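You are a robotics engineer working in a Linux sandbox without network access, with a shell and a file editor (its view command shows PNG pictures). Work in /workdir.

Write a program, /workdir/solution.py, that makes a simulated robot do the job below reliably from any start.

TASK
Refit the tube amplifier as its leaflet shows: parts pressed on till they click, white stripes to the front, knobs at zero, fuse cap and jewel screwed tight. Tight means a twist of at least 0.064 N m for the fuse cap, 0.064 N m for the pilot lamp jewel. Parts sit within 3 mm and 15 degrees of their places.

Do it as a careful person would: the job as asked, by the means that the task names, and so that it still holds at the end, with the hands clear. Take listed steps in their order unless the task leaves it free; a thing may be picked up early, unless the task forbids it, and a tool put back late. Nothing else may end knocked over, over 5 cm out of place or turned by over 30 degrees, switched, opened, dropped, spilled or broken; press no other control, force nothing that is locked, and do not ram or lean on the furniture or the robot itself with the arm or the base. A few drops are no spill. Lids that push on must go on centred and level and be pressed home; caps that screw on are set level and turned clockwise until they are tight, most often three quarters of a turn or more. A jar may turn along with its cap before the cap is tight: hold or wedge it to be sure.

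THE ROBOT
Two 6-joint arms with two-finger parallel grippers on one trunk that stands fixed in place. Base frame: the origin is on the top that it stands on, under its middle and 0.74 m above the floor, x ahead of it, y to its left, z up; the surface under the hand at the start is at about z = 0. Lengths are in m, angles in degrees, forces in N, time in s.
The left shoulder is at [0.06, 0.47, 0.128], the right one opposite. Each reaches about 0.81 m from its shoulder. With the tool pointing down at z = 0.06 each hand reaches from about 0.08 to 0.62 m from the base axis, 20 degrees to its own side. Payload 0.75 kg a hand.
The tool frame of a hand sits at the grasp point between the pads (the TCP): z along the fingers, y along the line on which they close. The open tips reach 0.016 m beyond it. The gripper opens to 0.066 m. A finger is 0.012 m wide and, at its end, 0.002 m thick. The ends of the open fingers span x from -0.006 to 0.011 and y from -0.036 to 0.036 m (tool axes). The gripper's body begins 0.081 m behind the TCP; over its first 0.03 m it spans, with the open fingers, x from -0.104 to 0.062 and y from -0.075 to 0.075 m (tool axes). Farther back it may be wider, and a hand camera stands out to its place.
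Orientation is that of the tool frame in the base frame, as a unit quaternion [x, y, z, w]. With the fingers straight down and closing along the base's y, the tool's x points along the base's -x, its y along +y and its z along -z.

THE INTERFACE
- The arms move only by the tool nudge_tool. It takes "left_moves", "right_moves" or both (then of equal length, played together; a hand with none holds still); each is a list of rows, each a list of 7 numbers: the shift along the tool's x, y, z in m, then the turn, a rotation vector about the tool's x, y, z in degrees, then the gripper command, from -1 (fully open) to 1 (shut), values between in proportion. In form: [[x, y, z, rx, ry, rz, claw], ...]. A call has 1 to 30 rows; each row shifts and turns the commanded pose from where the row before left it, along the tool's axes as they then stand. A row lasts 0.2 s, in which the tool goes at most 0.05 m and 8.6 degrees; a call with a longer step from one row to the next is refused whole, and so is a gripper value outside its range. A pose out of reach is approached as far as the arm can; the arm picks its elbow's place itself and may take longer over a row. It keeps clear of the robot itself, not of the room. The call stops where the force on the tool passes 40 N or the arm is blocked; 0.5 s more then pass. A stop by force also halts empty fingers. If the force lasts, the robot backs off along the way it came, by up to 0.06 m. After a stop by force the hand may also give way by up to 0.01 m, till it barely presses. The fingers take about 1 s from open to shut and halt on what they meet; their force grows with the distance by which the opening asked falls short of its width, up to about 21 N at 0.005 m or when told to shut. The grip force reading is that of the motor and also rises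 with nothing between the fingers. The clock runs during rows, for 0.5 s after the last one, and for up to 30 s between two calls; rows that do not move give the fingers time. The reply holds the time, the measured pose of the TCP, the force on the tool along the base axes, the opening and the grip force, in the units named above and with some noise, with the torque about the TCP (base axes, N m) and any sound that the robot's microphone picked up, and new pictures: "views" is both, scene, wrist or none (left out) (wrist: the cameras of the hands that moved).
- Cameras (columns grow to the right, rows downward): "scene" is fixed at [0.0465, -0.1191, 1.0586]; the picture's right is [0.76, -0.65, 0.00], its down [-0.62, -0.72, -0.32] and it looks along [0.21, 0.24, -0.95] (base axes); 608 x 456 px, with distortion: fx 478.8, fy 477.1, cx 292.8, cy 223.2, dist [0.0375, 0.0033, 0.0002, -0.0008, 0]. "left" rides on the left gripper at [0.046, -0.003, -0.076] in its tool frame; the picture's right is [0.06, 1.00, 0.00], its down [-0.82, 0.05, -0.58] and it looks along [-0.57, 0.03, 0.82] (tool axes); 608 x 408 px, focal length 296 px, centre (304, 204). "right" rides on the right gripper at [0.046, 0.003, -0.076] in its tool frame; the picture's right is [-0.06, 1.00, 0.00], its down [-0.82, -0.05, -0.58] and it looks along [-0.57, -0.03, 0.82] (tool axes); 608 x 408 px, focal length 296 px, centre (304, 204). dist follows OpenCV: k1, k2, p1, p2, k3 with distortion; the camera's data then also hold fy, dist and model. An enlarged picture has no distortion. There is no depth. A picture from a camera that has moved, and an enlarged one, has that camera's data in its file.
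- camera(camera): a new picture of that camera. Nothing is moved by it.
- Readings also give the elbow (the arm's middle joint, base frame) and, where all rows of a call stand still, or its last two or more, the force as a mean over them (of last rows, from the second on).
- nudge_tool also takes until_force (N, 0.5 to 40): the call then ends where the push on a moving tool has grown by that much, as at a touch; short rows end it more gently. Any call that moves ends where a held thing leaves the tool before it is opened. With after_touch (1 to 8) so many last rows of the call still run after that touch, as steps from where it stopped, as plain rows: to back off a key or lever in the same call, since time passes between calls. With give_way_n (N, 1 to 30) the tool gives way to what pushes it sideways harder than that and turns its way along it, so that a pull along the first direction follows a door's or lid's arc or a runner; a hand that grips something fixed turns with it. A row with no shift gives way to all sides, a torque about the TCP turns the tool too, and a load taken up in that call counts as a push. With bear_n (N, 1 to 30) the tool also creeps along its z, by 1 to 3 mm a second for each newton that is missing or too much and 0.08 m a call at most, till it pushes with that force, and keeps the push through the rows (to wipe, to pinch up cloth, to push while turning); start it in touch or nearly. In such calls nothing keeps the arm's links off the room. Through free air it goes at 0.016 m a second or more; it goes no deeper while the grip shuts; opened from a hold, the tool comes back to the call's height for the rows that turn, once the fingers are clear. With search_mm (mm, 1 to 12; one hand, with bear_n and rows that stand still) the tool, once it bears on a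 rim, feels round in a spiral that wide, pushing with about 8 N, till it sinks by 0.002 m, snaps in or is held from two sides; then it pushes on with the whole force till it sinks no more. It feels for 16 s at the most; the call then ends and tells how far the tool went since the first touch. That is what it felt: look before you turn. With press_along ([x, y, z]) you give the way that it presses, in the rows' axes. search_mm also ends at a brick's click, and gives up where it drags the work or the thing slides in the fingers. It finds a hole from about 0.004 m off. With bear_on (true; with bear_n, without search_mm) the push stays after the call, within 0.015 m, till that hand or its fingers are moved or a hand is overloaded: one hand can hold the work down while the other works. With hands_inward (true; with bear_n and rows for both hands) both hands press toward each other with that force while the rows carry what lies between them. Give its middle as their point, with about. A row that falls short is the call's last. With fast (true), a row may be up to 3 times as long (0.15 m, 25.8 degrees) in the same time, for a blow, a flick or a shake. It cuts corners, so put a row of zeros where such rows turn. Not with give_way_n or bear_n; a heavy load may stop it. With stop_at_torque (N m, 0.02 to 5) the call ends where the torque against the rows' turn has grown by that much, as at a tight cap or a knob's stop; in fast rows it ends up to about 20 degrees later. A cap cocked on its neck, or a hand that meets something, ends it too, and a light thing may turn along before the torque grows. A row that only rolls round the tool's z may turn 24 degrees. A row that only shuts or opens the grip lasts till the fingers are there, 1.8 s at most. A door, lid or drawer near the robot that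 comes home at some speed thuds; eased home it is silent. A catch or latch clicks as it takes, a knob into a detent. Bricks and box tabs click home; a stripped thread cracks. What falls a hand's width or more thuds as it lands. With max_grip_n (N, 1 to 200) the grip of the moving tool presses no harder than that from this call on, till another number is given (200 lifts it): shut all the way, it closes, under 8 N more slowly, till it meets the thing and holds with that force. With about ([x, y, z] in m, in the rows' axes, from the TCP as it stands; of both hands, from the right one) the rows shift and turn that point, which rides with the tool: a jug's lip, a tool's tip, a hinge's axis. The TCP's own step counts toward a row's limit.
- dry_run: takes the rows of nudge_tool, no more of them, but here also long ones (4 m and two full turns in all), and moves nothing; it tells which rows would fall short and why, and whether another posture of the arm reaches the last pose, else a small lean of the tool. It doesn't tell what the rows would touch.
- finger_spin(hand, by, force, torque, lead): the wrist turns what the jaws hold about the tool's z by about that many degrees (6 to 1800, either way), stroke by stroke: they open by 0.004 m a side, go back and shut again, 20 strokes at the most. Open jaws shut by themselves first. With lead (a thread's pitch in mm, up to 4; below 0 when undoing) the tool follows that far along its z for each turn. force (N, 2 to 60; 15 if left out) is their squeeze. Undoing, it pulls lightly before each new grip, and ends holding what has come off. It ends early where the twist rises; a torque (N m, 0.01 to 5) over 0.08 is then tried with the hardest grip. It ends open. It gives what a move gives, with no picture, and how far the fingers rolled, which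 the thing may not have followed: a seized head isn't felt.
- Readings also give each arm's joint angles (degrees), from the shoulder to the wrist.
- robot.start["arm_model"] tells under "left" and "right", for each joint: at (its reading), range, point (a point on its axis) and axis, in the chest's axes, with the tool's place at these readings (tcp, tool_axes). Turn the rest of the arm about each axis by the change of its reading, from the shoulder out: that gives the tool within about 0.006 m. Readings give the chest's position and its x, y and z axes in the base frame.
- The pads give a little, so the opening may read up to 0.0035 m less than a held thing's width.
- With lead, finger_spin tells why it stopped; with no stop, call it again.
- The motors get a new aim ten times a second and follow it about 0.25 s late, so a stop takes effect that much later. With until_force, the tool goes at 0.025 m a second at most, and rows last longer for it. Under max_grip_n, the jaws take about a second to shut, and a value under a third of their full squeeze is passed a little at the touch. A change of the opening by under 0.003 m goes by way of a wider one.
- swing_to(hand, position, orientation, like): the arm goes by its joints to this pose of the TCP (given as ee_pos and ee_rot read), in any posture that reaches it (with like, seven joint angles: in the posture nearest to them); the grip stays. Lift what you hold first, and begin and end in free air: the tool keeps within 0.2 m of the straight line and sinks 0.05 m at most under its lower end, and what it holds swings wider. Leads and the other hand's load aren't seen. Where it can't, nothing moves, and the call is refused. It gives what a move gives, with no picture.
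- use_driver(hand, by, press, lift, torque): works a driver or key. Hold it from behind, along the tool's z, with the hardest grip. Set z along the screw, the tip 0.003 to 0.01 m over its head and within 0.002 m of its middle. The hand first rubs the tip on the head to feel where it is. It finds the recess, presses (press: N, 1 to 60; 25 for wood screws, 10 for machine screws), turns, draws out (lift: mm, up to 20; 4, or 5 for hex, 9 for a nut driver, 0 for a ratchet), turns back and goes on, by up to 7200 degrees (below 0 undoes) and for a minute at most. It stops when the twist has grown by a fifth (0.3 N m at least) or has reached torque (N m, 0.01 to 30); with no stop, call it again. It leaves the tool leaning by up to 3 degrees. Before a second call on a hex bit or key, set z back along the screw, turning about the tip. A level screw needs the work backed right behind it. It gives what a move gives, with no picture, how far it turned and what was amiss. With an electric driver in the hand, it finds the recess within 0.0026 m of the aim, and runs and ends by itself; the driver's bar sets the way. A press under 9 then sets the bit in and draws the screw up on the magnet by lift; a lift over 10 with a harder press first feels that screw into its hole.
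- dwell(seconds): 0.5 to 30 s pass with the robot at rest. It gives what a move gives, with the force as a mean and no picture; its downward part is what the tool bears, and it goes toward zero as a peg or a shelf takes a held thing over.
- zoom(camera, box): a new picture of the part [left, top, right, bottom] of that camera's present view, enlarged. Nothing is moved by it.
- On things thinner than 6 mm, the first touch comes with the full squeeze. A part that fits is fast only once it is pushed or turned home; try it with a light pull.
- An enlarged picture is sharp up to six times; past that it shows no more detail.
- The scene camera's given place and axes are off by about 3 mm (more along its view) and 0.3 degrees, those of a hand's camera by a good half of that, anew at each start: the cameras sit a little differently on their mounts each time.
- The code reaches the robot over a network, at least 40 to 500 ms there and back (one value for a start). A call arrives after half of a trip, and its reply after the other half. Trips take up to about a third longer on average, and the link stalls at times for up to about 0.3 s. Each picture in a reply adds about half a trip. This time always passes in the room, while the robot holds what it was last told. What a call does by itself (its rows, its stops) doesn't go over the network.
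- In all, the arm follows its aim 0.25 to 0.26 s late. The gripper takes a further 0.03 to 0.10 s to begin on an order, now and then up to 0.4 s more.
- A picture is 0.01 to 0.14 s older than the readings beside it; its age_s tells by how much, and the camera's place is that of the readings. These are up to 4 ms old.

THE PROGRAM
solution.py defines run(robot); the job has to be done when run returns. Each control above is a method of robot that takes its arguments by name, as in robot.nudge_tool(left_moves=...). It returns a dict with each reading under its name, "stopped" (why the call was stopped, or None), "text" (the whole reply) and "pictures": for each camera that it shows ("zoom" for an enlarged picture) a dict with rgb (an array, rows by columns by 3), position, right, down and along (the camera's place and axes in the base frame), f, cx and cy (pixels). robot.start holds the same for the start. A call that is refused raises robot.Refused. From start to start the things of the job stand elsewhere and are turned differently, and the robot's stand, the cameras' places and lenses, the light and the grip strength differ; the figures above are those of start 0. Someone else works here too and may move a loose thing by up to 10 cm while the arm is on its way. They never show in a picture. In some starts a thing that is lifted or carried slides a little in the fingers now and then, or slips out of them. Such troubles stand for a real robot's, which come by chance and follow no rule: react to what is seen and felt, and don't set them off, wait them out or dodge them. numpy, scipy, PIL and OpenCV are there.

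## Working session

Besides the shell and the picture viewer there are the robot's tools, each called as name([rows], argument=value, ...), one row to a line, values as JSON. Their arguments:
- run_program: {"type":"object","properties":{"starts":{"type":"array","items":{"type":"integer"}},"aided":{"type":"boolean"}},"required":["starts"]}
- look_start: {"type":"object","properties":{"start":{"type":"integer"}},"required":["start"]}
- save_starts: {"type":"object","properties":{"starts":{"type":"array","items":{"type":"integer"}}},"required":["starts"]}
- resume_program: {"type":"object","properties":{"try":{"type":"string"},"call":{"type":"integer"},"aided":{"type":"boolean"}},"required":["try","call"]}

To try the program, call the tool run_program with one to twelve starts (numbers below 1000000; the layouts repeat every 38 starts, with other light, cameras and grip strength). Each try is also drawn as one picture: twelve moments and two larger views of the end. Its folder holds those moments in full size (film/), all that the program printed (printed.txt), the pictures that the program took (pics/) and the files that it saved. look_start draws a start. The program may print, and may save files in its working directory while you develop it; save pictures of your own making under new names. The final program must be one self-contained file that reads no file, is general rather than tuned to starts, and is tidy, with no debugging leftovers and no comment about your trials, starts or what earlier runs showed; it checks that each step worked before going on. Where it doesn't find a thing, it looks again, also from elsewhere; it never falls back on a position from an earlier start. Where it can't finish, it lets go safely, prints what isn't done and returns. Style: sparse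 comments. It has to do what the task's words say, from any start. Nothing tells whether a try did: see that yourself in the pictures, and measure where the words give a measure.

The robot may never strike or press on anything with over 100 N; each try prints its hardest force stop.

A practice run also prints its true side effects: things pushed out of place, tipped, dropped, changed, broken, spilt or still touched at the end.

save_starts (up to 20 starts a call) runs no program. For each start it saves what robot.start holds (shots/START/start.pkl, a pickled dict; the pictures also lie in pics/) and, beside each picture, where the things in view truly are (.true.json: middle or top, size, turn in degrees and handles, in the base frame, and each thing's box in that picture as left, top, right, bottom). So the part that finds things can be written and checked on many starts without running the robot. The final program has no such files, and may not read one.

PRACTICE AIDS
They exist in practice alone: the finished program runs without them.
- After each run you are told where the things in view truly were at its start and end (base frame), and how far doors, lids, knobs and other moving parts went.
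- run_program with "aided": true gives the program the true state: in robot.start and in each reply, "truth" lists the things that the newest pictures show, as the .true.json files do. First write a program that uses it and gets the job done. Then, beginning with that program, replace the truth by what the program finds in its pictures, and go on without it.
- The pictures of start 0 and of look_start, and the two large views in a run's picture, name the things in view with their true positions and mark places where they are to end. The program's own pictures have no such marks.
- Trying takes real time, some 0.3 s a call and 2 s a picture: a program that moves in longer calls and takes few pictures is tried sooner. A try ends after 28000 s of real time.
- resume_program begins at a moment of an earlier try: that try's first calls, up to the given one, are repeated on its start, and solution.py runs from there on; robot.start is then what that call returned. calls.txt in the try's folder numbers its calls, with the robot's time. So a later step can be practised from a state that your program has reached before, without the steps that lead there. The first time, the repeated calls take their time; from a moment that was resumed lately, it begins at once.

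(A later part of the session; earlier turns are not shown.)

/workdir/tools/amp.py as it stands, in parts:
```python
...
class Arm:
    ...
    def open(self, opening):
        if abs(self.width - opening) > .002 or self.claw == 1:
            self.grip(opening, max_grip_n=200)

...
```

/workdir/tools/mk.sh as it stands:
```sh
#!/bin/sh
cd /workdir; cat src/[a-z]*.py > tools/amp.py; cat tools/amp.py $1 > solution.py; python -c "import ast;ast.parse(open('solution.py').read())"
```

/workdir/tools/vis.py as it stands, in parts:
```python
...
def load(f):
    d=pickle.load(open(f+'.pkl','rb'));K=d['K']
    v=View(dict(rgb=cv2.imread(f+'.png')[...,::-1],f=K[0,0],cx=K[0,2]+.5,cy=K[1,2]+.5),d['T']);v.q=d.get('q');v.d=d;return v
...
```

run_program(starts=[229,234,236,237,238,239,240,241,242,243,244,257])

```text
start 229: the program ran to its end; ended at 1644 s after 863 calls; force stops 0; side effects: none; picture: runs/036_start229/film.png
truly, at the start (base frame, m): cartridge fuse middle [0.315, 0.166, 0.02], turned 89.0 degrees; power tube middle [0.479, 0.269, 0.057], turned -71.0 degrees; power tube middle [0.423, 0.164, 0.057], turned -126.0 degrees; rectifier tube middle [0.477, 0.163, 0.052], turned -41.0 degrees; filter capacitor middle [0.137, 0.195, 0.038], turned 134.0 degrees; filter capacitor middle [0.264, 0.391, 0.038], turned -9.0 degrees; preamp tube middle [0.424, 0.217, 0.042], turned -91.0 degrees; tube shield middle [0.453, -0.285, 0.032], turned 81.0 degrees; preamp tube middle [0.371, 0.271, 0.042], turned -51.0 degrees; tube shield middle [0.648, -0.258, 0.032], turned 99.0 degrees; preamp tube middle [0.369, 0.165, 0.042], turned -11.0 degrees; tube shield middle [0.507, -0.089, 0.032], turned -129.0 degrees; amplifier knob middle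 [0.181, -0.169, 0.01], turned 109.0 degrees; amplifier knob middle [0.254, -0.256, 0.01], turned -90.0 degrees; amplifier knob middle [0.326, -0.23, 0.01], turned -117.0 degrees; amplifier knob middle [0.254, -0.303, 0.01], turned -127.0 degrees
truly, at the end (base frame, m): power tube middle [0.397, 0.017, 0.108], turned -89.0 degrees; power tube middle [0.397, 0.077, 0.108], turned -89.0 degrees; rectifier tube middle [0.397, -0.043, 0.103], turned -91.0 degrees; filter capacitor middle [0.329, -0.093, 0.095], turned -87.0 degrees; filter capacitor middle [0.329, -0.151, 0.095], turned -90.0 degrees; tube shield middle [0.331, -0.033, 0.089], turned 163.0 degrees; tube shield middle [0.331, 0.077, 0.089], turned -169.0 degrees; tube shield middle [0.331, 0.022, 0.089], turned -56.0 degrees; amplifier knob middle [0.275, 0.049, 0.068], turned -90.0 degrees; amplifier knob middle [0.275, 0.09, 0.068], turned -89.0 degrees; amplifier knob middle [0.275, -0.074, 0.068], turned -91.0 degrees; amplifier knob middle [0.275, -0.033, 0.068], turned -90.0 degrees; amplifier knob middle [0.275, 0.008, 0.068], turned -90.0 degrees; fuse cap middle [0.273, -0.16, 0.081], turned 69.0 degrees; pilot lamp jewel middle [0.273, -0.118, 0.074], turned 41.0 degrees; service case middle [0.321, -0.51, 0.017], turned -90.0 degrees

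start 234: the program ran to its end; ended at 1799 s after 885 calls; force stops 0; side effects: none; picture: runs/036_start234/film.png
truly, at the start (base frame, m): cartridge fuse middle [0.292, 0.254, 0.02], turned 89.0 degrees; power tube middle [0.457, 0.356, 0.057], turned -71.0 degrees; power tube middle [0.4, 0.251, 0.057], turned -126.0 degrees; rectifier tube middle [0.454, 0.25, 0.052], turned -41.0 degrees; filter capacitor middle [0.148, 0.099, 0.038], turned -75.0 degrees; filter capacitor middle [0.382, 0.479, 0.038], turned 85.0 degrees; preamp tube middle [0.401, 0.304, 0.042], turned -91.0 degrees; tube shield middle [0.09, -0.195, 0.032], turned 121.0 degrees; preamp tube middle [0.349, 0.358, 0.042], turned -51.0 degrees; tube shield middle [0.47, -0.066, 0.032], turned -92.0 degrees; preamp tube middle [0.346, 0.253, 0.042], turned -11.0 degrees; tube shield middle [0.495, -0.001, 0.032], turned -96.0 degrees; amplifier knob middle [0.187, -0.194, 0.01], turned -73.0 degrees; amplifier knob middle [0.336, -0.184, 0.01], turned -27.0 degrees; amplifier knob middle [0.319, -0.246, 0.01], turned 83.0 degrees; amplifier knob middle [0.416, -0.166, 0.01], turned -67.0 degrees
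truly, at the end (base frame, m): power tube middle [0.397, 0.067, 0.108], turned -90.0 degrees; power tube middle [0.397, 0.127, 0.108], turned -90.0 degrees; rectifier tube middle [0.397, 0.007, 0.103], turned -91.0 degrees; filter capacitor middle [0.329, -0.101, 0.095], turned -91.0 degrees; filter capacitor middle [0.329, -0.043, 0.095], turned -89.0 degrees; tube shield middle [0.331, 0.072, 0.089], turned 165.0 degrees; tube shield middle [0.331, 0.017, 0.089], turned 21.0 degrees; tube shield middle [0.331, 0.127, 0.089], turned -117.0 degrees; amplifier knob middle [0.275, 0.14, 0.068], turned -90.0 degrees; amplifier knob middle [0.275, -0.024, 0.068], turned -89.0 degrees; amplifier knob middle [0.275, 0.017, 0.068], turned -90.0 degrees; amplifier knob middle [0.275, 0.099, 0.068], turned -90.0 degrees; amplifier knob middle [0.275, 0.058, 0.068], turned -90.0 degrees; fuse cap middle [0.273, -0.11, 0.081], turned 115.0 degrees; pilot lamp jewel middle [0.273, -0.068, 0.074], turned 65.0 degrees; service case middle [0.321, -0.46, 0.017], turned -90.0 degrees

start 236: the program ran to its end; ended at 1840 s after 1094 calls; force stops 0; side effects: none; picture: runs/036_start236/film.png
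truly, at the start (base frame, m): cartridge fuse middle [0.321, 0.235, 0.02], turned 84.0 degrees; power tube middle [0.493, 0.323, 0.057], turned -76.0 degrees; power tube middle [0.428, 0.223, 0.057], turned -131.0 degrees; rectifier tube middle [0.482, 0.217, 0.052], turned -46.0 degrees; filter capacitor middle [0.478, 0.04, 0.038], turned -4.0 degrees; filter capacitor middle [0.222, 0.218, 0.038], turned 123.0 degrees; preamp tube middle [0.434, 0.276, 0.042], turned -96.0 degrees; tube shield middle [0.493, -0.038, 0.032], turned -126.0 degrees; preamp tube middle [0.386, 0.334, 0.042], turned -56.0 degrees; tube shield middle [0.195, -0.137, 0.032], turned -18.0 degrees; preamp tube middle [0.374, 0.229, 0.042], turned -16.0 degrees; tube shield middle [0.497, -0.16, 0.032], turned 52.0 degrees; amplifier knob middle [0.26, -0.198, 0.01], turned -118.0 degrees; amplifier knob middle [0.147, -0.161, 0.01], turned -58.0 degrees; amplifier knob middle [0.215, -0.194, 0.01], turned -54.0 degrees; amplifier knob middle [0.333, -0.277, 0.01], turned -88.0 degrees
truly, at the end (base frame, m): power tube middle [0.397, 0.067, 0.108], turned -90.0 degrees; power tube middle [0.397, 0.127, 0.108], turned -89.0 degrees; rectifier tube middle [0.397, 0.007, 0.103], turned -89.0 degrees; filter capacitor middle [0.329, -0.043, 0.095], turned -90.0 degrees; filter capacitor middle [0.329, -0.101, 0.095], turned -90.0 degrees; preamp tube middle [0.331, 0.072, 0.086], turned -150.0 degrees; tube shield middle [0.331, 0.127, 0.089], turned 70.0 degrees; preamp tube middle [0.331, 0.127, 0.086], turned 52.0 degrees; tube shield middle [0.331, 0.017, 0.089], turned 18.0 degrees; tube shield middle [0.331, 0.072, 0.089], turned 91.0 degrees; amplifier knob middle [0.275, 0.099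, 0.068], turned -90.0 degrees; amplifier knob middle [0.275, 0.14, 0.068], turned -89.0 degrees; amplifier knob middle [0.275, 0.058, 0.068], turned -90.0 degrees; amplifier knob middle [0.275, 0.017, 0.068], turned -90.0 degrees; amplifier knob middle [0.275, -0.024, 0.068], turned -91.0 degrees; fuse cap middle [0.273, -0.11, 0.081], turned -6.0 degrees

start 237: the program ran to its end; ended at 1694 s after 924 calls; force stops 0; side effects: none; picture: runs/036_start237/film.png
truly, at the start (base frame, m): cartridge fuse middle [0.264, 0.237, 0.02], turned 101.0 degrees; power tube middle [0.402, 0.373, 0.057], turned -59.0 degrees; power tube middle [0.37, 0.258, 0.057], turned -114.0 degrees; rectifier tube middle [0.423, 0.269, 0.052], turned -29.0 degrees; filter capacitor middle [0.125, 0.085, 0.038], turned -109.0 degrees; filter capacitor middle [0.487, 0.031, 0.038], turned 90.0 degrees; preamp tube middle [0.359, 0.31, 0.042], turned -79.0 degrees; tube shield middle [0.45, -0.275, 0.032], turned 129.0 degrees; preamp tube middle [0.296, 0.351, 0.042], turned -39.0 degrees; tube shield middle [0.506, -0.097, 0.032], turned 158.0 degrees; preamp tube middle [0.317, 0.247, 0.042], turned 1.0 degrees; tube shield middle [0.551, -0.181, 0.032], turned 69.0 degrees; amplifier knob middle [0.136, -0.131, 0.01], turned -41.0 degrees; amplifier knob middle [0.252, -0.212, 0.01], turned 174.0 degrees; amplifier knob middle [0.332, -0.19, 0.01], turned -81.0 degrees; amplifier knob middle [0.24, -0.26, 0.01], turned -159.0 degrees
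truly, at the end (base frame, m): power tube middle [0.397, 0.067, 0.108], turned -90.0 degrees; power tube middle [0.397, 0.127, 0.108], turned -89.0 degrees; rectifier tube middle [0.397, 0.007, 0.103], turned -91.0 degrees; filter capacitor middle [0.329, -0.101, 0.095], turned -90.0 degrees; filter capacitor middle [0.329, -0.043, 0.095], turned -88.0 degrees; tube shield middle [0.331, 0.127, 0.089], turned -113.0 degrees; tube shield middle [0.331, 0.072, 0.089], turned 91.0 degrees; tube shield middle [0.331, 0.017, 0.089], turned 71.0 degrees; amplifier knob middle [0.275, 0.14, 0.068], turned -90.0 degrees; amplifier knob middle [0.275, 0.017, 0.068], turned -90.0 degrees; amplifier knob middle [0.275, 0.099, 0.068], turned -90.0 degrees; amplifier knob middle [0.275, -0.024, 0.068], turned -91.0 degrees; amplifier knob middle [0.275, 0.058, 0.068], turned -89.0 degrees; fuse cap middle [0.273, -0.11, 0.081], turned 111.0 degrees; pilot lamp jewel middle [0.273, -0.068, 0.074], turned 152.0 degrees; service case middle [0.321, -0.46, 0.017], turned -90.0 degrees

start 238: the program ran to its end; ended at 1616 s after 923 calls; force stops 0; side effects: none; picture: runs/036_start238/film.png
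truly, at the start (base frame, m): cartridge fuse middle [0.288, 0.216, 0.02], turned 95.0 degrees; power tube middle [0.44, 0.336, 0.057], turned -65.0 degrees; power tube middle [0.395, 0.225, 0.057], turned -120.0 degrees; rectifier tube middle [0.449, 0.23, 0.052], turned -35.0 degrees; filter capacitor middle [0.182, 0.251, 0.038], turned -47.0 degrees; filter capacitor middle [0.554, 0.359, 0.038], turned -119.0 degrees; preamp tube middle [0.391, 0.278, 0.042], turned -85.0 degrees; tube shield middle [0.097, -0.067, 0.032], turned 17.0 degrees; preamp tube middle [0.332, 0.326, 0.042], turned -45.0 degrees; tube shield middle [0.184, -0.225, 0.032], turned 110.0 degrees; preamp tube middle [0.342, 0.221, 0.042], turned -5.0 degrees; tube shield middle [0.502, -0.197, 0.032], turned -163.0 degrees; amplifier knob middle [0.145, -0.107, 0.01], turned -120.0 degrees; amplifier knob middle [0.318, -0.17, 0.01], turned 4.0 degrees; amplifier knob middle [0.439, -0.177, 0.01], turned -109.0 degrees; amplifier knob middle [0.466, -0.13, 0.01], turned -85.0 degrees
truly, at the end (base frame, m): power tube middle [0.397, 0.067, 0.108], turned -91.0 degrees; power tube middle [0.397, 0.127, 0.108], turned -90.0 degrees; rectifier tube middle [0.397, 0.007, 0.103], turned -91.0 degrees; filter capacitor middle [0.329, -0.101, 0.095], turned -90.0 degrees; filter capacitor middle [0.329, -0.043, 0.095], turned -89.0 degrees; tube shield middle [0.331, 0.017, 0.089], turned 131.0 degrees; tube shield middle [0.331, 0.127, 0.089], turned 101.0 degrees; tube shield middle [0.331, 0.072, 0.089], turned -123.0 degrees; amplifier knob middle [0.275, 0.14, 0.068], turned -91.0 degrees; amplifier knob middle [0.275, 0.099, 0.068], turned -90.0 degrees; amplifier knob middle [0.275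, -0.024, 0.068], turned -90.0 degrees; amplifier knob middle [0.275, 0.058, 0.068], turned -90.0 degrees; amplifier knob middle [0.275, 0.017, 0.068], turned -90.0 degrees; fuse cap middle [0.273, -0.11, 0.081], turned 23.0 degrees; pilot lamp jewel middle [0.273, -0.068, 0.074], turned 157.0 degrees; service case middle [0.321, -0.46, 0.017], turned -90.0 degrees

start 239: the program ran to its end; ended at 1646 s after 993 calls; force stops 1, the hardest at 40 N; side effects: none; picture: runs/036_start239/film.png
truly, at the start (base frame, m): cartridge fuse middle [0.307, 0.235, 0.02], turned 88.0 degrees; power tube middle [0.472, 0.335, 0.057], turned -72.0 degrees; power tube middle [0.415, 0.231, 0.057], turned -127.0 degrees; rectifier tube middle [0.468, 0.229, 0.052], turned -42.0 degrees; filter capacitor middle [0.177, 0.311, 0.038], turned -105.0 degrees; filter capacitor middle [0.333, 0.419, 0.038], turned -46.0 degrees; preamp tube middle [0.416, 0.284, 0.042], turned -92.0 degrees; tube shield middle [0.151, -0.186, 0.032], turned -177.0 degrees; preamp tube middle [0.365, 0.339, 0.042], turned -52.0 degrees; tube shield middle [0.486, 0.056, 0.032], turned -76.0 degrees; preamp tube middle [0.361, 0.233, 0.042], turned -12.0 degrees; tube shield middle [0.209, -0.138, 0.032], turned -146.0 degrees; amplifier knob middle [0.171, -0.053, 0.01], turned -124.0 degrees; amplifier knob middle [0.203, -0.212, 0.01], turned -43.0 degrees; amplifier knob middle [0.219, -0.057, 0.01], turned -2.0 degrees; amplifier knob middle [0.264, -0.239, 0.01], turned -138.0 degrees
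truly, at the end (base frame, m): power tube middle [0.397, 0.067, 0.108], turned -90.0 degrees; power tube middle [0.397, 0.127, 0.108], turned -90.0 degrees; rectifier tube middle [0.397, 0.007, 0.103], turned -92.0 degrees; filter capacitor middle [0.329, -0.043, 0.095], turned -89.0 degrees; filter capacitor middle [0.329, -0.101, 0.095], turned -90.0 degrees; tube shield middle [0.331, 0.127, 0.089], turned -166.0 degrees; tube shield middle [0.331, 0.017, 0.089], turned -68.0 degrees; tube shield middle [0.331, 0.072, 0.089], turned -148.0 degrees; amplifier knob middle [0.275, 0.14, 0.068], turned -90.0 degrees; amplifier knob middle [0.275, 0.058, 0.068], turned -90.0 degrees; amplifier knob middle [0.275, -0.024, 0.068], turned -90.0 degrees; amplifier knob middle [0.275, 0.017, 0.068], turned -90.0 degrees; amplifier knob middle [0.275, 0.099, 0.068], turned -90.0 degrees; fuse cap middle [0.273, -0.11, 0.081], turned 155.0 degrees; pilot lamp jewel middle [0.273, -0.068, 0.074], turned -18.0 degrees; service case middle [0.321, -0.46, 0.017], turned -90.0 degrees

start 240: the program ran to its end; ended at 2117 s after 1195 calls; force stops 0; side effects: none; picture: runs/036_start240/film.png
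truly, at the start (base frame, m): power tube middle [0.373, 0.367, 0.057], turned -86.0 degrees; power tube middle [0.291, 0.281, 0.057], turned -141.0 degrees; rectifier tube middle [0.343, 0.266, 0.052], turned -56.0 degrees; filter capacitor middle [0.485, 0.416, 0.038], turned -177.0 degrees; filter capacitor middle [0.484, 0.294, 0.038], turned 123.0 degrees; preamp tube middle [0.306, 0.331, 0.042], turned -106.0 degrees; tube shield middle [0.525, -0.136, 0.032], turned 101.0 degrees; preamp tube middle [0.269, 0.397, 0.042], turned -66.0 degrees; tube shield middle [0.473, -0.191, 0.032], turned -174.0 degrees; preamp tube middle [0.24, 0.296, 0.042], turned -26.0 degrees; tube shield middle [0.196, -0.091, 0.032], turned -160.0 degrees; amplifier knob middle [0.277, -0.121, 0.01], turned -110.0 degrees; amplifier knob middle [0.202, -0.215, 0.01], turned -48.0 degrees; amplifier knob middle [0.326, -0.134, 0.01], turned -40.0 degrees; amplifier knob middle [0.257, -0.186, 0.01], turned -126.0 degrees; amplifier knob middle [0.469, -0.127, 0.01], turned -79.0 degrees
truly, at the end (base frame, m): power tube middle [0.397, 0.117, 0.108], turned -90.0 degrees; power tube middle [0.397, 0.177, 0.108], turned -90.0 degrees; rectifier tube middle [0.397, 0.057, 0.103], turned -90.0 degrees; filter capacitor middle [0.329, -0.051, 0.095], turned -90.0 degrees; filter capacitor middle [0.329, 0.007, 0.095], turned -91.0 degrees; tube shield middle [0.331, 0.177, 0.089], turned 147.0 degrees; preamp tube middle [0.331, 0.122, 0.086], turned -130.0 degrees; tube shield middle [0.331, 0.122, 0.089], turned -122.0 degrees; tube shield middle [0.331, 0.067, 0.089], turned 165.0 degrees; amplifier knob middle [0.275, 0.067, 0.068], turned -90.0 degrees; amplifier knob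 middle [0.275, 0.026, 0.068], turned -90.0 degrees; amplifier knob middle [0.275, 0.108, 0.068], turned -90.0 degrees; amplifier knob middle [0.275, 0.19, 0.068], turned -91.0 degrees; amplifier knob middle [0.275, 0.149, 0.068], turned -89.0 degrees; fuse cap middle [0.273, -0.06, 0.081], turned 139.0 degrees; pilot lamp jewel middle [0.273, -0.018, 0.074], turned 135.0 degrees

start 241: the program ran to its end; ended at 2006 s after 1137 calls; force stops 0; side effects: none; picture: runs/036_start241/film.png
truly, at the start (base frame, m): cartridge fuse middle [0.33, 0.209, 0.02], turned 92.0 degrees; power tube middle [0.488, 0.321, 0.057], turned -68.0 degrees; power tube middle [0.438, 0.213, 0.057], turned -123.0 degrees; rectifier tube middle [0.492, 0.215, 0.052], turned -38.0 degrees; filter capacitor middle [0.49, 0.268, 0.044], turned -103.0 degrees; filter capacitor middle [0.325, 0.42, 0.038], turned 112.0 degrees; preamp tube middle [0.436, 0.266, 0.042], turned -88.0 degrees; tube shield middle [0.159, -0.121, 0.032], turned -17.0 degrees; preamp tube middle [0.38, 0.317, 0.042], turned -48.0 degrees; tube shield middle [0.487, -0.16, 0.032], turned -116.0 degrees; preamp tube middle [0.384, 0.211, 0.042], turned -8.0 degrees; tube shield middle [0.556, -0.182, 0.032], turned -21.0 degrees; amplifier knob middle [0.253, -0.2, 0.01], turned -153.0 degrees; amplifier knob middle [0.188, -0.193, 0.01], turned -94.0 degrees; amplifier knob middle [0.298, -0.176, 0.01], turned -99.0 degrees; amplifier knob middle [0.302, -0.23, 0.01], turned -110.0 degrees
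truly, at the end (base frame, m): power tube middle [0.397, 0.067, 0.108], turned -92.0 degrees; power tube middle [0.397, 0.127, 0.108], turned -88.0 degrees; rectifier tube middle [0.397, 0.007, 0.103], turned -90.0 degrees; filter capacitor middle [0.329, -0.043, 0.095], turned -90.0 degrees; filter capacitor middle [0.329, -0.101, 0.095], turned -90.0 degrees; tube shield middle [0.331, 0.017, 0.089], turned 14.0 degrees; tube shield middle [0.331, 0.072, 0.089], turned -59.0 degrees; tube shield middle [0.331, 0.127, 0.089], turned 116.0 degrees; amplifier knob middle [0.275, 0.058, 0.068], turned -89.0 degrees; amplifier knob middle [0.275, 0.14, 0.068], turned -90.0 degrees; amplifier knob middle [0.275, -0.024, 0.068], turned -90.0 degrees; amplifier knob middle [0.275, 0.017, 0.068], turned -90.0 degrees; amplifier knob middle [0.275, 0.099, 0.068], turned -90.0 degrees; fuse cap middle [0.273, -0.11, 0.081], turned 137.0 degrees; pilot lamp jewel middle [0.273, -0.068, 0.074], turned 60.0 degrees; service case middle [0.321, -0.46, 0.017], turned -90.0 degrees

start 242: the program ran to its end; ended at 1601 s after 976 calls; force stops 0; side effects: none; picture: runs/036_start242/film.png
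truly, at the start (base frame, m): cartridge fuse middle [0.307, 0.172, 0.02], turned 99.0 degrees; power tube middle [0.45, 0.302, 0.057], turned -61.0 degrees; power tube middle [0.413, 0.188, 0.057], turned -116.0 degrees; rectifier tube middle [0.467, 0.197, 0.052], turned -31.0 degrees; filter capacitor middle [0.625, 0.243, 0.038], turned 155.0 degrees; filter capacitor middle [0.556, 0.362, 0.038], turned -155.0 degrees; preamp tube middle [0.405, 0.241, 0.042], turned -81.0 degrees; tube shield middle [0.504, -0.228, 0.032], turned -32.0 degrees; preamp tube middle [0.344, 0.285, 0.042], turned -41.0 degrees; tube shield middle [0.506, -0.105, 0.032], turned 14.0 degrees; preamp tube middle [0.36, 0.18, 0.042], turned -1.0 degrees; tube shield middle [0.474, -0.169, 0.032], turned -118.0 degrees; amplifier knob middle [0.213, -0.134, 0.01], turned -109.0 degrees; amplifier knob middle [0.166, -0.245, 0.01], turned -9.0 degrees; amplifier knob middle [0.263, -0.227, 0.01], turned -18.0 degrees; amplifier knob middle [0.307, -0.299, 0.01], turned 16.0 degrees
truly, at the end (base frame, m): cartridge fuse middle [0.273, -0.16, 0.073], turned 113.0 degrees; power tube middle [0.397, 0.017, 0.108], turned -92.0 degrees; power tube middle [0.397, 0.077, 0.108], turned -90.0 degrees; rectifier tube middle [0.397, -0.043, 0.103], turned -91.0 degrees; filter capacitor middle [0.329, -0.093, 0.095], turned -89.0 degrees; filter capacitor middle [0.329, -0.151, 0.095], turned -90.0 degrees; tube shield middle [0.331, -0.033, 0.089], turned 119.0 degrees; tube shield middle [0.331, 0.077, 0.089], turned -79.0 degrees; tube shield middle [0.331, 0.022, 0.089], turned 127.0 degrees; amplifier knob middle [0.275, 0.09, 0.068], turned -89.0 degrees; amplifier knob middle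 [0.275, 0.049, 0.068], turned -91.0 degrees; amplifier knob middle [0.275, 0.008, 0.068], turned -90.0 degrees; amplifier knob middle [0.275, -0.033, 0.068], turned -90.0 degrees; amplifier knob middle [0.275, -0.074, 0.068], turned -90.0 degrees; fuse cap middle [0.273, -0.16, 0.081], turned 58.0 degrees; pilot lamp jewel middle [0.273, -0.118, 0.074], turned 9.0 degrees

start 243: the program ran to its end; ended at 2005 s after 1062 calls; force stops 0; side effects: call swabs tipped; picture: runs/036_start243/film.png
truly, at the start (base frame, m): cartridge fuse middle [0.295, 0.277, 0.02], turned 90.0 degrees; power tube middle [0.457, 0.383, 0.057], turned -70.0 degrees; power tube middle [0.403, 0.277, 0.057], turned -125.0 degrees; rectifier tube middle [0.457, 0.277, 0.052], turned -40.0 degrees; filter capacitor middle [0.2, 0.337, 0.038], turned -40.0 degrees; filter capacitor middle [0.137, 0.345, 0.038], turned -157.0 degrees; preamp tube middle [0.403, 0.33, 0.042], turned -90.0 degrees; tube shield middle [0.489, -0.135, 0.032], turned -67.0 degrees; preamp tube middle [0.349, 0.383, 0.042], turned -50.0 degrees; tube shield middle [0.485, 0.179, 0.032], turned -162.0 degrees; preamp tube middle [0.349, 0.277, 0.042], turned -10.0 degrees; tube shield middle [0.518, -0.063, 0.032], turned -58.0 degrees; amplifier knob middle [0.137, -0.058, 0.01], turned -145.0 degrees; amplifier knob middle [0.239, -0.114, 0.01], turned -75.0 degrees; amplifier knob middle [0.29, -0.117, 0.01], turned -92.0 degrees; amplifier knob middle [0.211, -0.186, 0.01], turned -119.0 degrees
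truly, at the end (base frame, m): power tube middle [0.397, 0.117, 0.108], turned -89.0 degrees; power tube middle [0.397, 0.177, 0.108], turned -83.0 degrees; rectifier tube middle [0.397, 0.057, 0.103], turned -91.0 degrees; filter capacitor middle [0.329, -0.051, 0.095], turned -89.0 degrees; filter capacitor middle [0.329, 0.007, 0.095], turned -90.0 degrees; tube shield middle [0.331, 0.122, 0.089], turned 14.0 degrees; tube shield middle [0.331, 0.067, 0.089], turned 106.0 degrees; tube shield middle [0.331, 0.177, 0.089], turned -44.0 degrees; amplifier knob middle [0.275, 0.19, 0.068], turned -90.0 degrees; amplifier knob middle [0.275, 0.149, 0.068], turned -85.0 degrees; amplifier knob middle [0.275, 0.026, 0.068], turned -90.0 degrees; amplifier knob middle [0.275, 0.067, 0.068], turned -89.0 degrees; amplifier knob middle [0.275, 0.108, 0.068], turned -90.0 degrees; fuse cap middle [0.273, -0.06, 0.081], turned -61.0 degrees; pilot lamp jewel middle [0.273, -0.018, 0.075], turned -145.0 degrees; service case middle [0.321, -0.41, 0.017], turned -90.0 degrees

start 244: the program ran to its end; ended at 1789 s after 1027 calls; force stops 0; side effects: none; picture: runs/036_start244/film.png
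truly, at the start (base frame, m): cartridge fuse middle [0.324, 0.273, 0.02], turned 104.0 degrees; power tube middle [0.457, 0.414, 0.057], turned -56.0 degrees; power tube middle [0.429, 0.299, 0.057], turned -111.0 degrees; rectifier tube middle [0.481, 0.311, 0.052], turned -26.0 degrees; filter capacitor middle [0.192, 0.086, 0.038], turned 143.0 degrees; filter capacitor middle [0.223, 0.369, 0.017], turned 104.0 degrees; preamp tube middle [0.417, 0.35, 0.042], turned -76.0 degrees; tube shield middle [0.205, -0.084, 0.032], turned -151.0 degrees; preamp tube middle [0.352, 0.389, 0.042], turned -36.0 degrees; tube shield middle [0.477, 0.092, 0.032], turned 117.0 degrees; preamp tube middle [0.376, 0.286, 0.042], turned 4.0 degrees; tube shield middle [0.605, -0.119, 0.032], turned -27.0 degrees; amplifier knob middle [0.185, -0.021, 0.01], turned -104.0 degrees; amplifier knob middle [0.21, -0.183, 0.01], turned -73.0 degrees; amplifier knob middle [0.316, -0.134, 0.01], turned -30.0 degrees; amplifier knob middle [0.437, -0.125, 0.01], turned 91.0 degrees
truly, at the end (base frame, m): power tube middle [0.397, 0.117, 0.108], turned -90.0 degrees; power tube middle [0.397, 0.177, 0.108], turned -89.0 degrees; rectifier tube middle [0.397, 0.057, 0.103], turned -92.0 degrees; filter capacitor middle [0.329, -0.051, 0.095], turned -90.0 degrees; filter capacitor middle [0.329, 0.007, 0.095], turned -88.0 degrees; tube shield middle [0.331, 0.067, 0.089], turned 165.0 degrees; tube shield middle [0.331, 0.122, 0.089], turned -163.0 degrees; tube shield middle [0.331, 0.177, 0.089], turned 63.0 degrees; amplifier knob middle [0.275, 0.19, 0.068], turned -91.0 degrees; amplifier knob middle [0.275, 0.149, 0.068], turned -90.0 degrees; amplifier knob middle [0.275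, 0.108, 0.068], turned -90.0 degrees; amplifier knob middle [0.275, 0.026, 0.068], turned -90.0 degrees; amplifier knob middle [0.275, 0.067, 0.068], turned -92.0 degrees; fuse cap middle [0.273, -0.06, 0.081], turned 75.0 degrees; pilot lamp jewel middle [0.273, -0.018, 0.074], turned -61.0 degrees; service case middle [0.321, -0.41, 0.017], turned -90.0 degrees

start 257: the program ran to its end; ended at 1733 s after 1016 calls; force stops 0; side effects: none; picture: runs/036_start257/film.png
truly, at the start (base frame, m): power tube middle [0.381, 0.358, 0.057], turned -59.0 degrees; power tube middle [0.348, 0.244, 0.057], turned -114.0 degrees; rectifier tube middle [0.401, 0.254, 0.052], turned -29.0 degrees; filter capacitor middle [0.487, 0.314, 0.038], turned -84.0 degrees; filter capacitor middle [0.145, 0.285, 0.017], turned 111.0 degrees; preamp tube middle [0.338, 0.296, 0.042], turned -79.0 degrees; tube shield middle [0.176, 0.019, 0.032], turned 131.0 degrees; preamp tube middle [0.275, 0.337, 0.042], turned -39.0 degrees; tube shield middle [0.151, -0.201, 0.032], turned -55.0 degrees; preamp tube middle [0.295, 0.233, 0.042], turned 1.0 degrees; tube shield middle [0.459, -0.269, 0.032], turned 51.0 degrees; amplifier knob middle [0.186, -0.063, 0.01], turned 35.0 degrees; amplifier knob middle [0.267, -0.184, 0.01], turned -26.0 degrees; amplifier knob middle [0.214, -0.129, 0.01], turned -95.0 degrees; amplifier knob middle [0.394, -0.171, 0.01], turned 33.0 degrees; pilot bulb middle [0.191, 0.195, 0.006], turned 103.0 degrees
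truly, at the end (base frame, m): power tube middle [0.397, 0.067, 0.108], turned -89.0 degrees; power tube middle [0.397, 0.127, 0.108], turned -87.0 degrees; rectifier tube middle [0.397, 0.007, 0.103], turned -90.0 degrees; filter capacitor middle [0.329, -0.101, 0.095], turned -89.0 degrees; filter capacitor middle [0.329, -0.043, 0.095], turned -88.0 degrees; tube shield middle [0.331, 0.017, 0.089], turned 132.0 degrees; tube shield middle [0.331, 0.127, 0.089], turned -21.0 degrees; tube shield middle [0.331, 0.072, 0.089], turned 128.0 degrees; amplifier knob middle [0.275, 0.14, 0.068], turned -90.0 degrees; amplifier knob middle [0.275, -0.024, 0.068], turned -90.0 degrees; amplifier knob middle [0.275, 0.099, 0.068], turned -91.0 degrees; amplifier knob middle [0.275, 0.058, 0.068], turned -89.0 degrees; amplifier knob middle [0.275, 0.017, 0.068], turned -90.0 degrees; fuse cap middle [0.273, -0.11, 0.081], turned -37.0 degrees; pilot lamp jewel middle [0.273, -0.068, 0.074], turned -40.0 degrees; service case middle [0.321, -0.46, 0.017], turned -90.0 degrees
```

```bash
cd /workdir; for d in runs/036_start*; do echo $d $(cat $d/printed.txt | head -3); done; head -c 1500 runs/036_start243/calls.txt; grep -c . runs/036_start243/calls.txt; grep -n -i "stopp\|heard\|left the" runs/036_start239/calls.txt | cut -c1-200 | head -40; ls runs/036_start243 runs/036_start243/film; ls runs/036_start243/pics | wc -l
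```

```text
runs/036_start229
runs/036_start234
runs/036_start236
runs/036_start237
runs/036_start238
runs/036_start239
runs/036_start240
runs/036_start241
runs/036_start242
runs/036_start243
runs/036_start244
runs/036_start257
1 1.9 s nudge_tool
2 3.8 s nudge_tool
3 8.0 s nudge_tool
4 8.4 s camera
5 12.8 s nudge_tool
6 13.2 s camera
7 16.8 s nudge_tool
8 17.1 s camera
9 21.0 s nudge_tool
10 21.3 s camera
11 26.2 s nudge_tool
12 26.5 s camera
13 30.3 s nudge_tool
14 30.7 s camera
15 35.7 s nudge_tool
16 36.1 s camera
17 40.6 s nudge_tool
18 41.0 s camera
19 44.4 s nudge_tool
20 48.9 s nudge_tool
21 49.2 s camera
22 53.5 s nudge_tool
23 53.9 s camera
24 57.5 s nudge_tool
25 57.9 s camera
26 61.7 s nudge_tool
27 62.1 s camera
28 66.8 s nudge_tool
29 67.1 s camera
30 71.4 s nudge_tool
31 71.8 s camera
32 76.8 s nudge_tool
33 77.1 s camera
34 81.4 s nudge_tool
35 81.8 s camera
36 85.9 s nudge_tool
37 89.2 s nudge_tool
38 89.5 s camera
39 92.1 s nudge_tool
40 92.5 s camera
41 95.0 s nudge_tool
42 95.3 s camera
43 97.8 s nudge_tool
44 98.2 s camera
45 100.8 s nudge_tool
46 101.1 s camera
47 103.4 s nudge_tool
48 103.7 s camera
49 106.7 s nudge_tool
50 107.1 s camera
51 109.3 s nudge_tool
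52 109.7 s camera
53 112.4 s nudge_tool
54 112.7 s camera
55 115.2 s nudge_tool
56 115.6 s camera
57 118.0 s nudge_tool
58 118.4 s camera
59 120.7 s nudge_tool
60 121.0 s camera
61 125.7 s nudge_tool
62 129.2 s nudge_tool
63 129.6 s camera
64 132.1 s nudge_tool
65 132.4 s camera
66 134.9 s nudge_tool
67 135.3 s camera
68 137.7 s nudge_tool
69 138.3 s camera
70 140.9 s nudge_tool
71 141.2 s camera
72 143.5 s nudge_tool
73 143.8 s camera
74 146.7 s nudge_tool
75 147.0 s camera
76 149.2 s nudge_tool
77 149.6 s camera
78 152.1062
runs/036_start243:
calls.txt
film
film.png
pics
printed.txt
solution.py

runs/036_start243/film:
00_0s.png
01_54s.png
02_103s.png
03_167s.png
04_315s.png
05_482s.png
06_737s.png
07_913s.png
08_1123s.png
09_1386s.png
10_1712s.png
11_2005s.png
440
```

View /workdir/runs/036_start243/film.png

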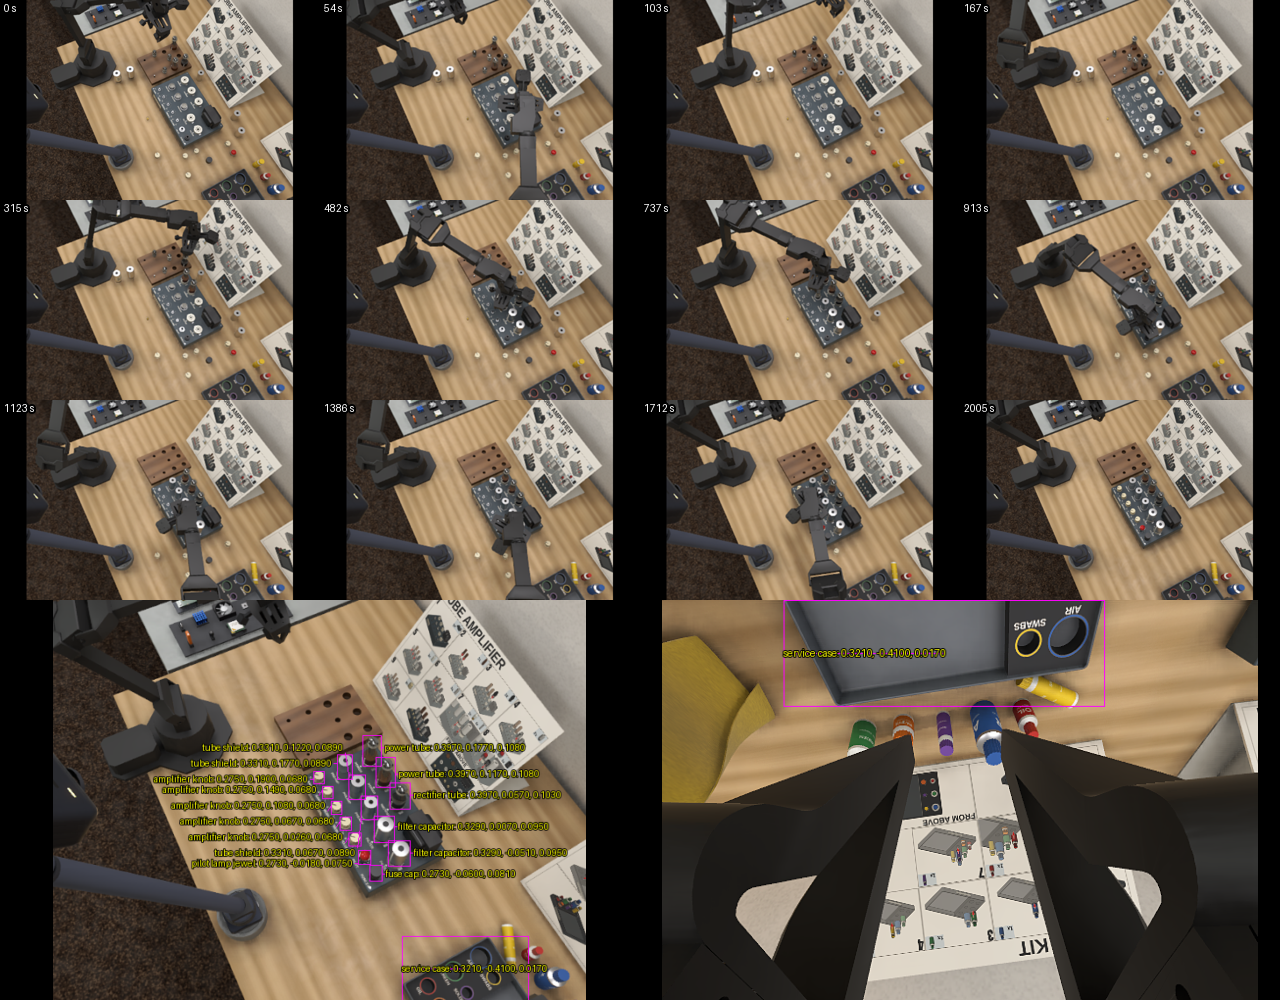

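```bash
cd /workdir; ls runs/036_start243/pics | sed -n '1,6p;230,300p' | tr '\n' ' '; awk '$2>900 && $2<1130 && $4!="nudge_tool"' runs/036_start243/calls.txt | tr '\n' ';'; cat runs/036_start243/pics/$(ls runs/036_start243/pics | grep json | sed -n 130p) | head -c 700
```

```text
000_left.json 000_left.png 000_right.json 000_right.png 000_scene.json 000_scene.png 358_left.png 359_zoom.json 359_zoom.png 388_zoom.json 388_zoom.png 395_zoom.json 395_zoom.png 407_zoom.json 407_zoom.png 413_left.json 413_left.png 414_zoom.json 414_zoom.png 416_left.json 416_left.png 417_zoom.json 417_zoom.png 441_zoom.json 441_zoom.png 450_zoom.json 450_zoom.png 463_zoom.json 463_zoom.png 472_left.json 472_left.png 473_zoom.json 473_zoom.png 475_left.json 475_left.png 476_zoom.json 476_zoom.png 499_zoom.json 499_zoom.png 506_left.json 506_left.png 507_zoom.json 507_zoom.png 509_left.json 509_left.png 510_zoom.json 510_zoom.png 521_zoom.json 521_zoom.png 529_left.json 529_left.png 530_zoom.json 530_zoom.png 532_left.json 532_left.png 533_zoom.json 533_zoom.png 553_zoom.json 553_zoom.png 557_left.json 557_left.png 559_left.json 559_left.png 561_left.json 561_left.png 563_left.json 563_left.png 565_left.json 565_left.png 567_left.json 567_left.png 570_left.json 570_left.png 572_left.json 572_left.png 574_left.json 574_left.png 455 901.8 s camera;456 902.3 s zoom;458 905.1 s camera;459 905.7 s zoom;469 925.9 s zoom;477 942.2 s camera;478 942.7 s zoom;480 945.2 s camera;481 945.8 s zoom;500 985.3 s zoom;504 996.0 s camera;506 998.8 s camera;508 1001.4 s camera;510 1004.2 s camera;512 1007.2 s camera;514 1010.0 s camera;516 1013.1 s camera;518 1015.9 s camera;520 1018.8 s camera;522 1021.6 s camera;524 1024.5 s camera;526 1027.4 s camera;529 1035.3 s camera;531 1038.1 s camera;533 1040.9 s camera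;535 1043.7 s camera;537 1046.7 s camera;539 1049.5 s camera;541 1052.7 s camera;543 1055.1 s camera;545 1058.0 s camera;547 1060.8 s camera;549 1063.6 s camera;551 1066.4 s camera;553 1072.6 s zoom;554 1073.2 s zoom;555 1073.7 s zoom;556 1074.2 s zoom;557 1074.8 s zoom;558 1075.3 s zoom;559 1075.8 s zoom;560 1076.3 s zoom;561 1076.8 s zoom;562 1077.3 s zoom;563 1077.8 s zoom;564 1078.3 s zoom;565 1078.8 s zoom;568 1097.3 s zoom;578 1117.2 s camera;579 1117.8 s zoom;581 1120.5 s camera;582 1121.1 s zoom;{"position": [0.2844, 0.2092, 0.2579], "right": [0.5528, 0.8316, -0.0549], "down": [0.6204, -0.3666, 0.6933], "along": [0.5564, -0.4174, -0.7186], "f": 454.1, "cx": 310.1, "cy": 293.0, "age_s": 0.02}
```

```bash
cd /workdir; python - <<'E'
import glob,json,cv2,numpy as np
fs=sorted(glob.glob('runs/036_start243/pics/*.png'))
sel=[f for f in fs if 520<=int(f.split('/')[-1][:3])<=650 and f.split('/')[-1][3]=='_']
for f in sel:
    j=json.load(open(f[:-3]+'json')); print(f.split('/')[-1][:-4],np.round(j['position'],2).tolist(),end='; ')
E
```

```text
521_zoom [0.32, 0.28, 0.15]; 529_left [0.3, -0.06, 0.23]; 530_zoom [0.3, -0.06, 0.23]; 532_left [0.31, -0.06, 0.22]; 533_zoom [0.31, -0.06, 0.22]; 553_zoom [0.43, -0.15, 0.14]; 557_left [0.09, 0.41, 0.33]; 559_left [0.18, 0.4, 0.33]; 561_left [0.27, 0.41, 0.33]; 563_left [0.36, 0.41, 0.33]; 565_left [0.46, 0.41, 0.33]; 567_left [0.45, 0.39, 0.33]; 570_left [0.45, 0.23, 0.33]; 572_left [0.43, 0.18, 0.33]; 574_left [0.35, 0.16, 0.33]; 576_left [0.26, 0.17, 0.33]; 578_left [0.17, 0.17, 0.33]; 580_left [0.08, 0.17, 0.33]; 583_right [0.09, -0.32, 0.33]; 585_right [0.18, -0.32, 0.33]; 587_right [0.27, -0.32, 0.33]; 589_right [0.36, -0.32, 0.33]; 591_right [0.46, -0.32, 0.33]; 593_right [0.45, -0.34, 0.33]; 595_right [0.46, -0.18, 0.33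]; 597_right [0.41, -0.14, 0.33]; 599_right [0.35, -0.09, 0.33]; 601_right [0.26, -0.08, 0.33]; 603_right [0.18, -0.08, 0.33]; 605_right [0.08, -0.07, 0.32]; 608_zoom [0.01, -0.28, 1.12]; 609_zoom [0.01, -0.28, 1.12]; 610_zoom [0.01, -0.28, 1.12]; 611_zoom [0.01, -0.28, 1.12]; 612_zoom [0.01, -0.28, 1.12]; 613_zoom [0.01, -0.28, 1.12]; 614_zoom [0.01, -0.28, 1.12]; 615_zoom [0.01, -0.28, 1.12]; 616_zoom [0.01, -0.28, 1.12]; 617_zoom [0.01, -0.28, 1.12]; 618_zoom [0.01, -0.28, 1.12]; 619_zoom [0.01, -0.28, 1.12]; 620_zoom [0.01, -0.28, 1.12]; 623_zoom [0.53, -0.29, 0.13]; 633_right [0.32, -0.02, 0.21]; 634_zoom [0.32, -0.02, 0.21]; 636_right [0.32, -0.02, 0.19]; 637_zoom [0.32, -0.02, 0.19]; 
```

```bash
cd /workdir; python - <<'E'
import cv2,numpy as np,json
ims=[]
for n in ['553_zoom','591_right','595_right','623_zoom']:
    im=cv2.imread(f'runs/036_start243/pics/{n}.png'); ims.append(cv2.resize(im,(608,408)))
    j=json.load(open(f'runs/036_start243/pics/{n}.json')); print(n,j['position'],j['along'])
cv2.imwrite('tmp/a.png',np.vstack([np.hstack(ims[:2]),np.hstack(ims[2:])]))
E
```

```text
553_zoom [0.4271, -0.1466, 0.1367] [-0.008, -0.5975, -0.8018]
591_right [0.4633, -0.3213, 0.3265] [0.5062, 0.2137, -0.8355]
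595_right [0.4558, -0.1751, 0.3253] [0.7442, 0.2054, -0.6357]
623_zoom [0.5269, -0.287, 0.1341] [-0.2982, 0.4762, -0.8273]
```

View /workdir/tmp/a.png

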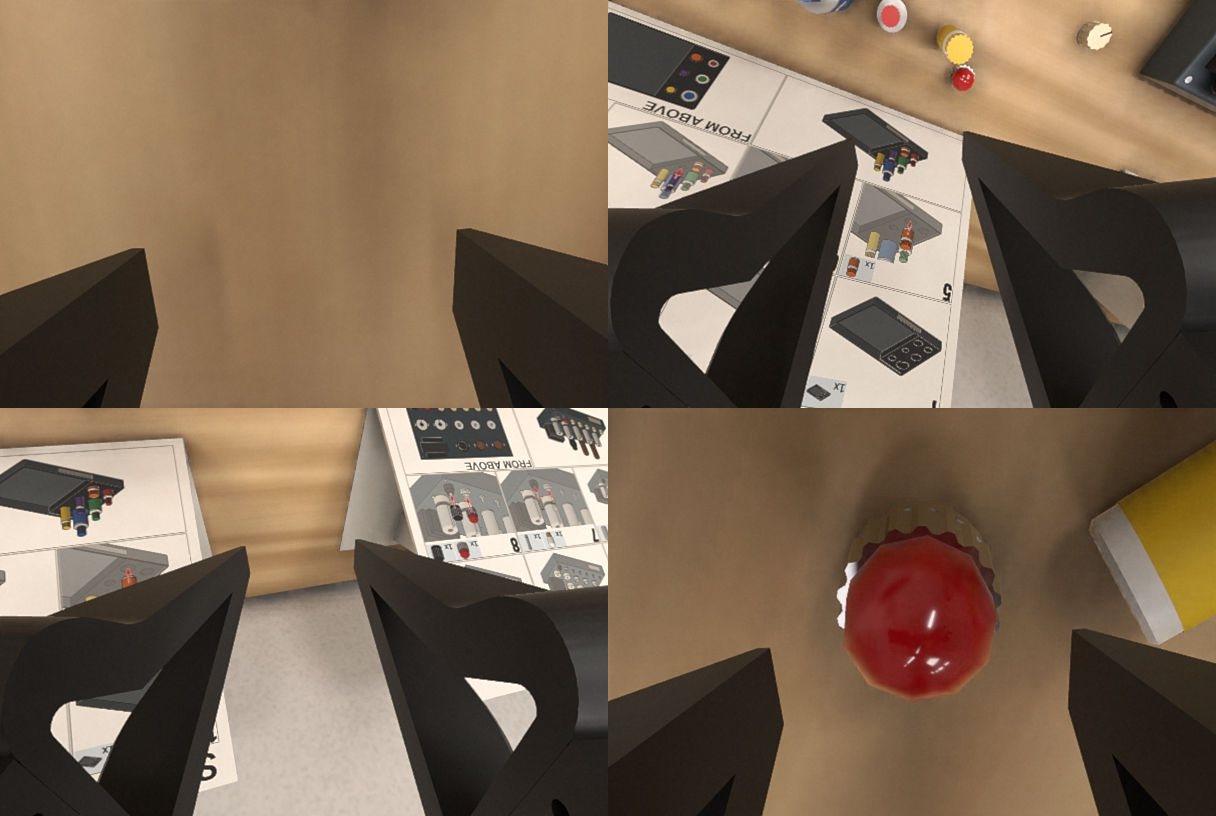

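```bash
cd /workdir; cat tools/sv.py; cat tmp/t2.py | head -30; ls runs/03[0-5]*/k*_survey.pkl | wc -l; du -sh runs
```

```text
import sys,types; sys.path.insert(0,'/workdir/tools')
from kv import *
import amp
from layouts import things
def load_survey(f):
    d=pickle.load(open(f,'rb'));V=[unpack(x) for x in d['views']];b=Bench();b.chassis=d['chassis'];s=int(f.split('start')[1].split('/')[0])
    R=types.SimpleNamespace(start=pickle.load(open('/workdir/shots/%d/start.pkl'%(s%38),'rb')));A=[Arm(R,'left'),Arm(R,'right')]
    for a,e in zip(A,d['errors']): a.errors=e
    return b,V,A,d
import sys,types; sys.path.insert(0,'/workdir/tools')
from surv import *
def bench_of(s):
    b=Bench();b.chassis,b.rack,b.clutter,Ps,E=pickle.load(open('tmp/bench%d.pkl'%s,'rb'))
    for d in Ps:
        p=Part(d['kind'],d['pose']);p.hole=d['hole'];b.parts.append(p)
    R=types.SimpleNamespace(start=pickle.load(open('shots/%d/start.pkl'%(s%38),'rb')));A=[Arm(R,'left'),Arm(R,'right')]
    for a,e in zip(A,E): a.errors=e
    return b,A
if __name__=='__main__':
  for s in map(int,sys.argv[1:]):
    t0=time.time();b,A=bench_of(s);txt=str(s)
    for kind,spec in KINDS.items():
        txt+=' |'+kind[:4]
        for k in range(len(spec.places)):
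            txt+=' '
            for _ in range(3):
                if not b.loose(kind): break
                try: m=plan(b,A,b.loose(kind),k)
                except Trouble as e: txt+='X';break
                txt+='%s%.0f:%.0f'%(m.arm.side[0].upper(),dev_pitch(m.hold),m.cost);m.part.pose=m.goal;m.part.hole=None;m.part.place=m.place
                if m.place is not None: break
                txt+='>'
    print(txt,'%.0fs'%(time.time()-t0),flush=True)
160
11G	runs
```

```bash
cd /workdir; cat > tmp/x_exp2.py <<'E'

ONLY = {243: ['bulb', 'jewel']}
E
sh tools/mk.sh tmp/x_exp2.py
```

```text
(no output)
```

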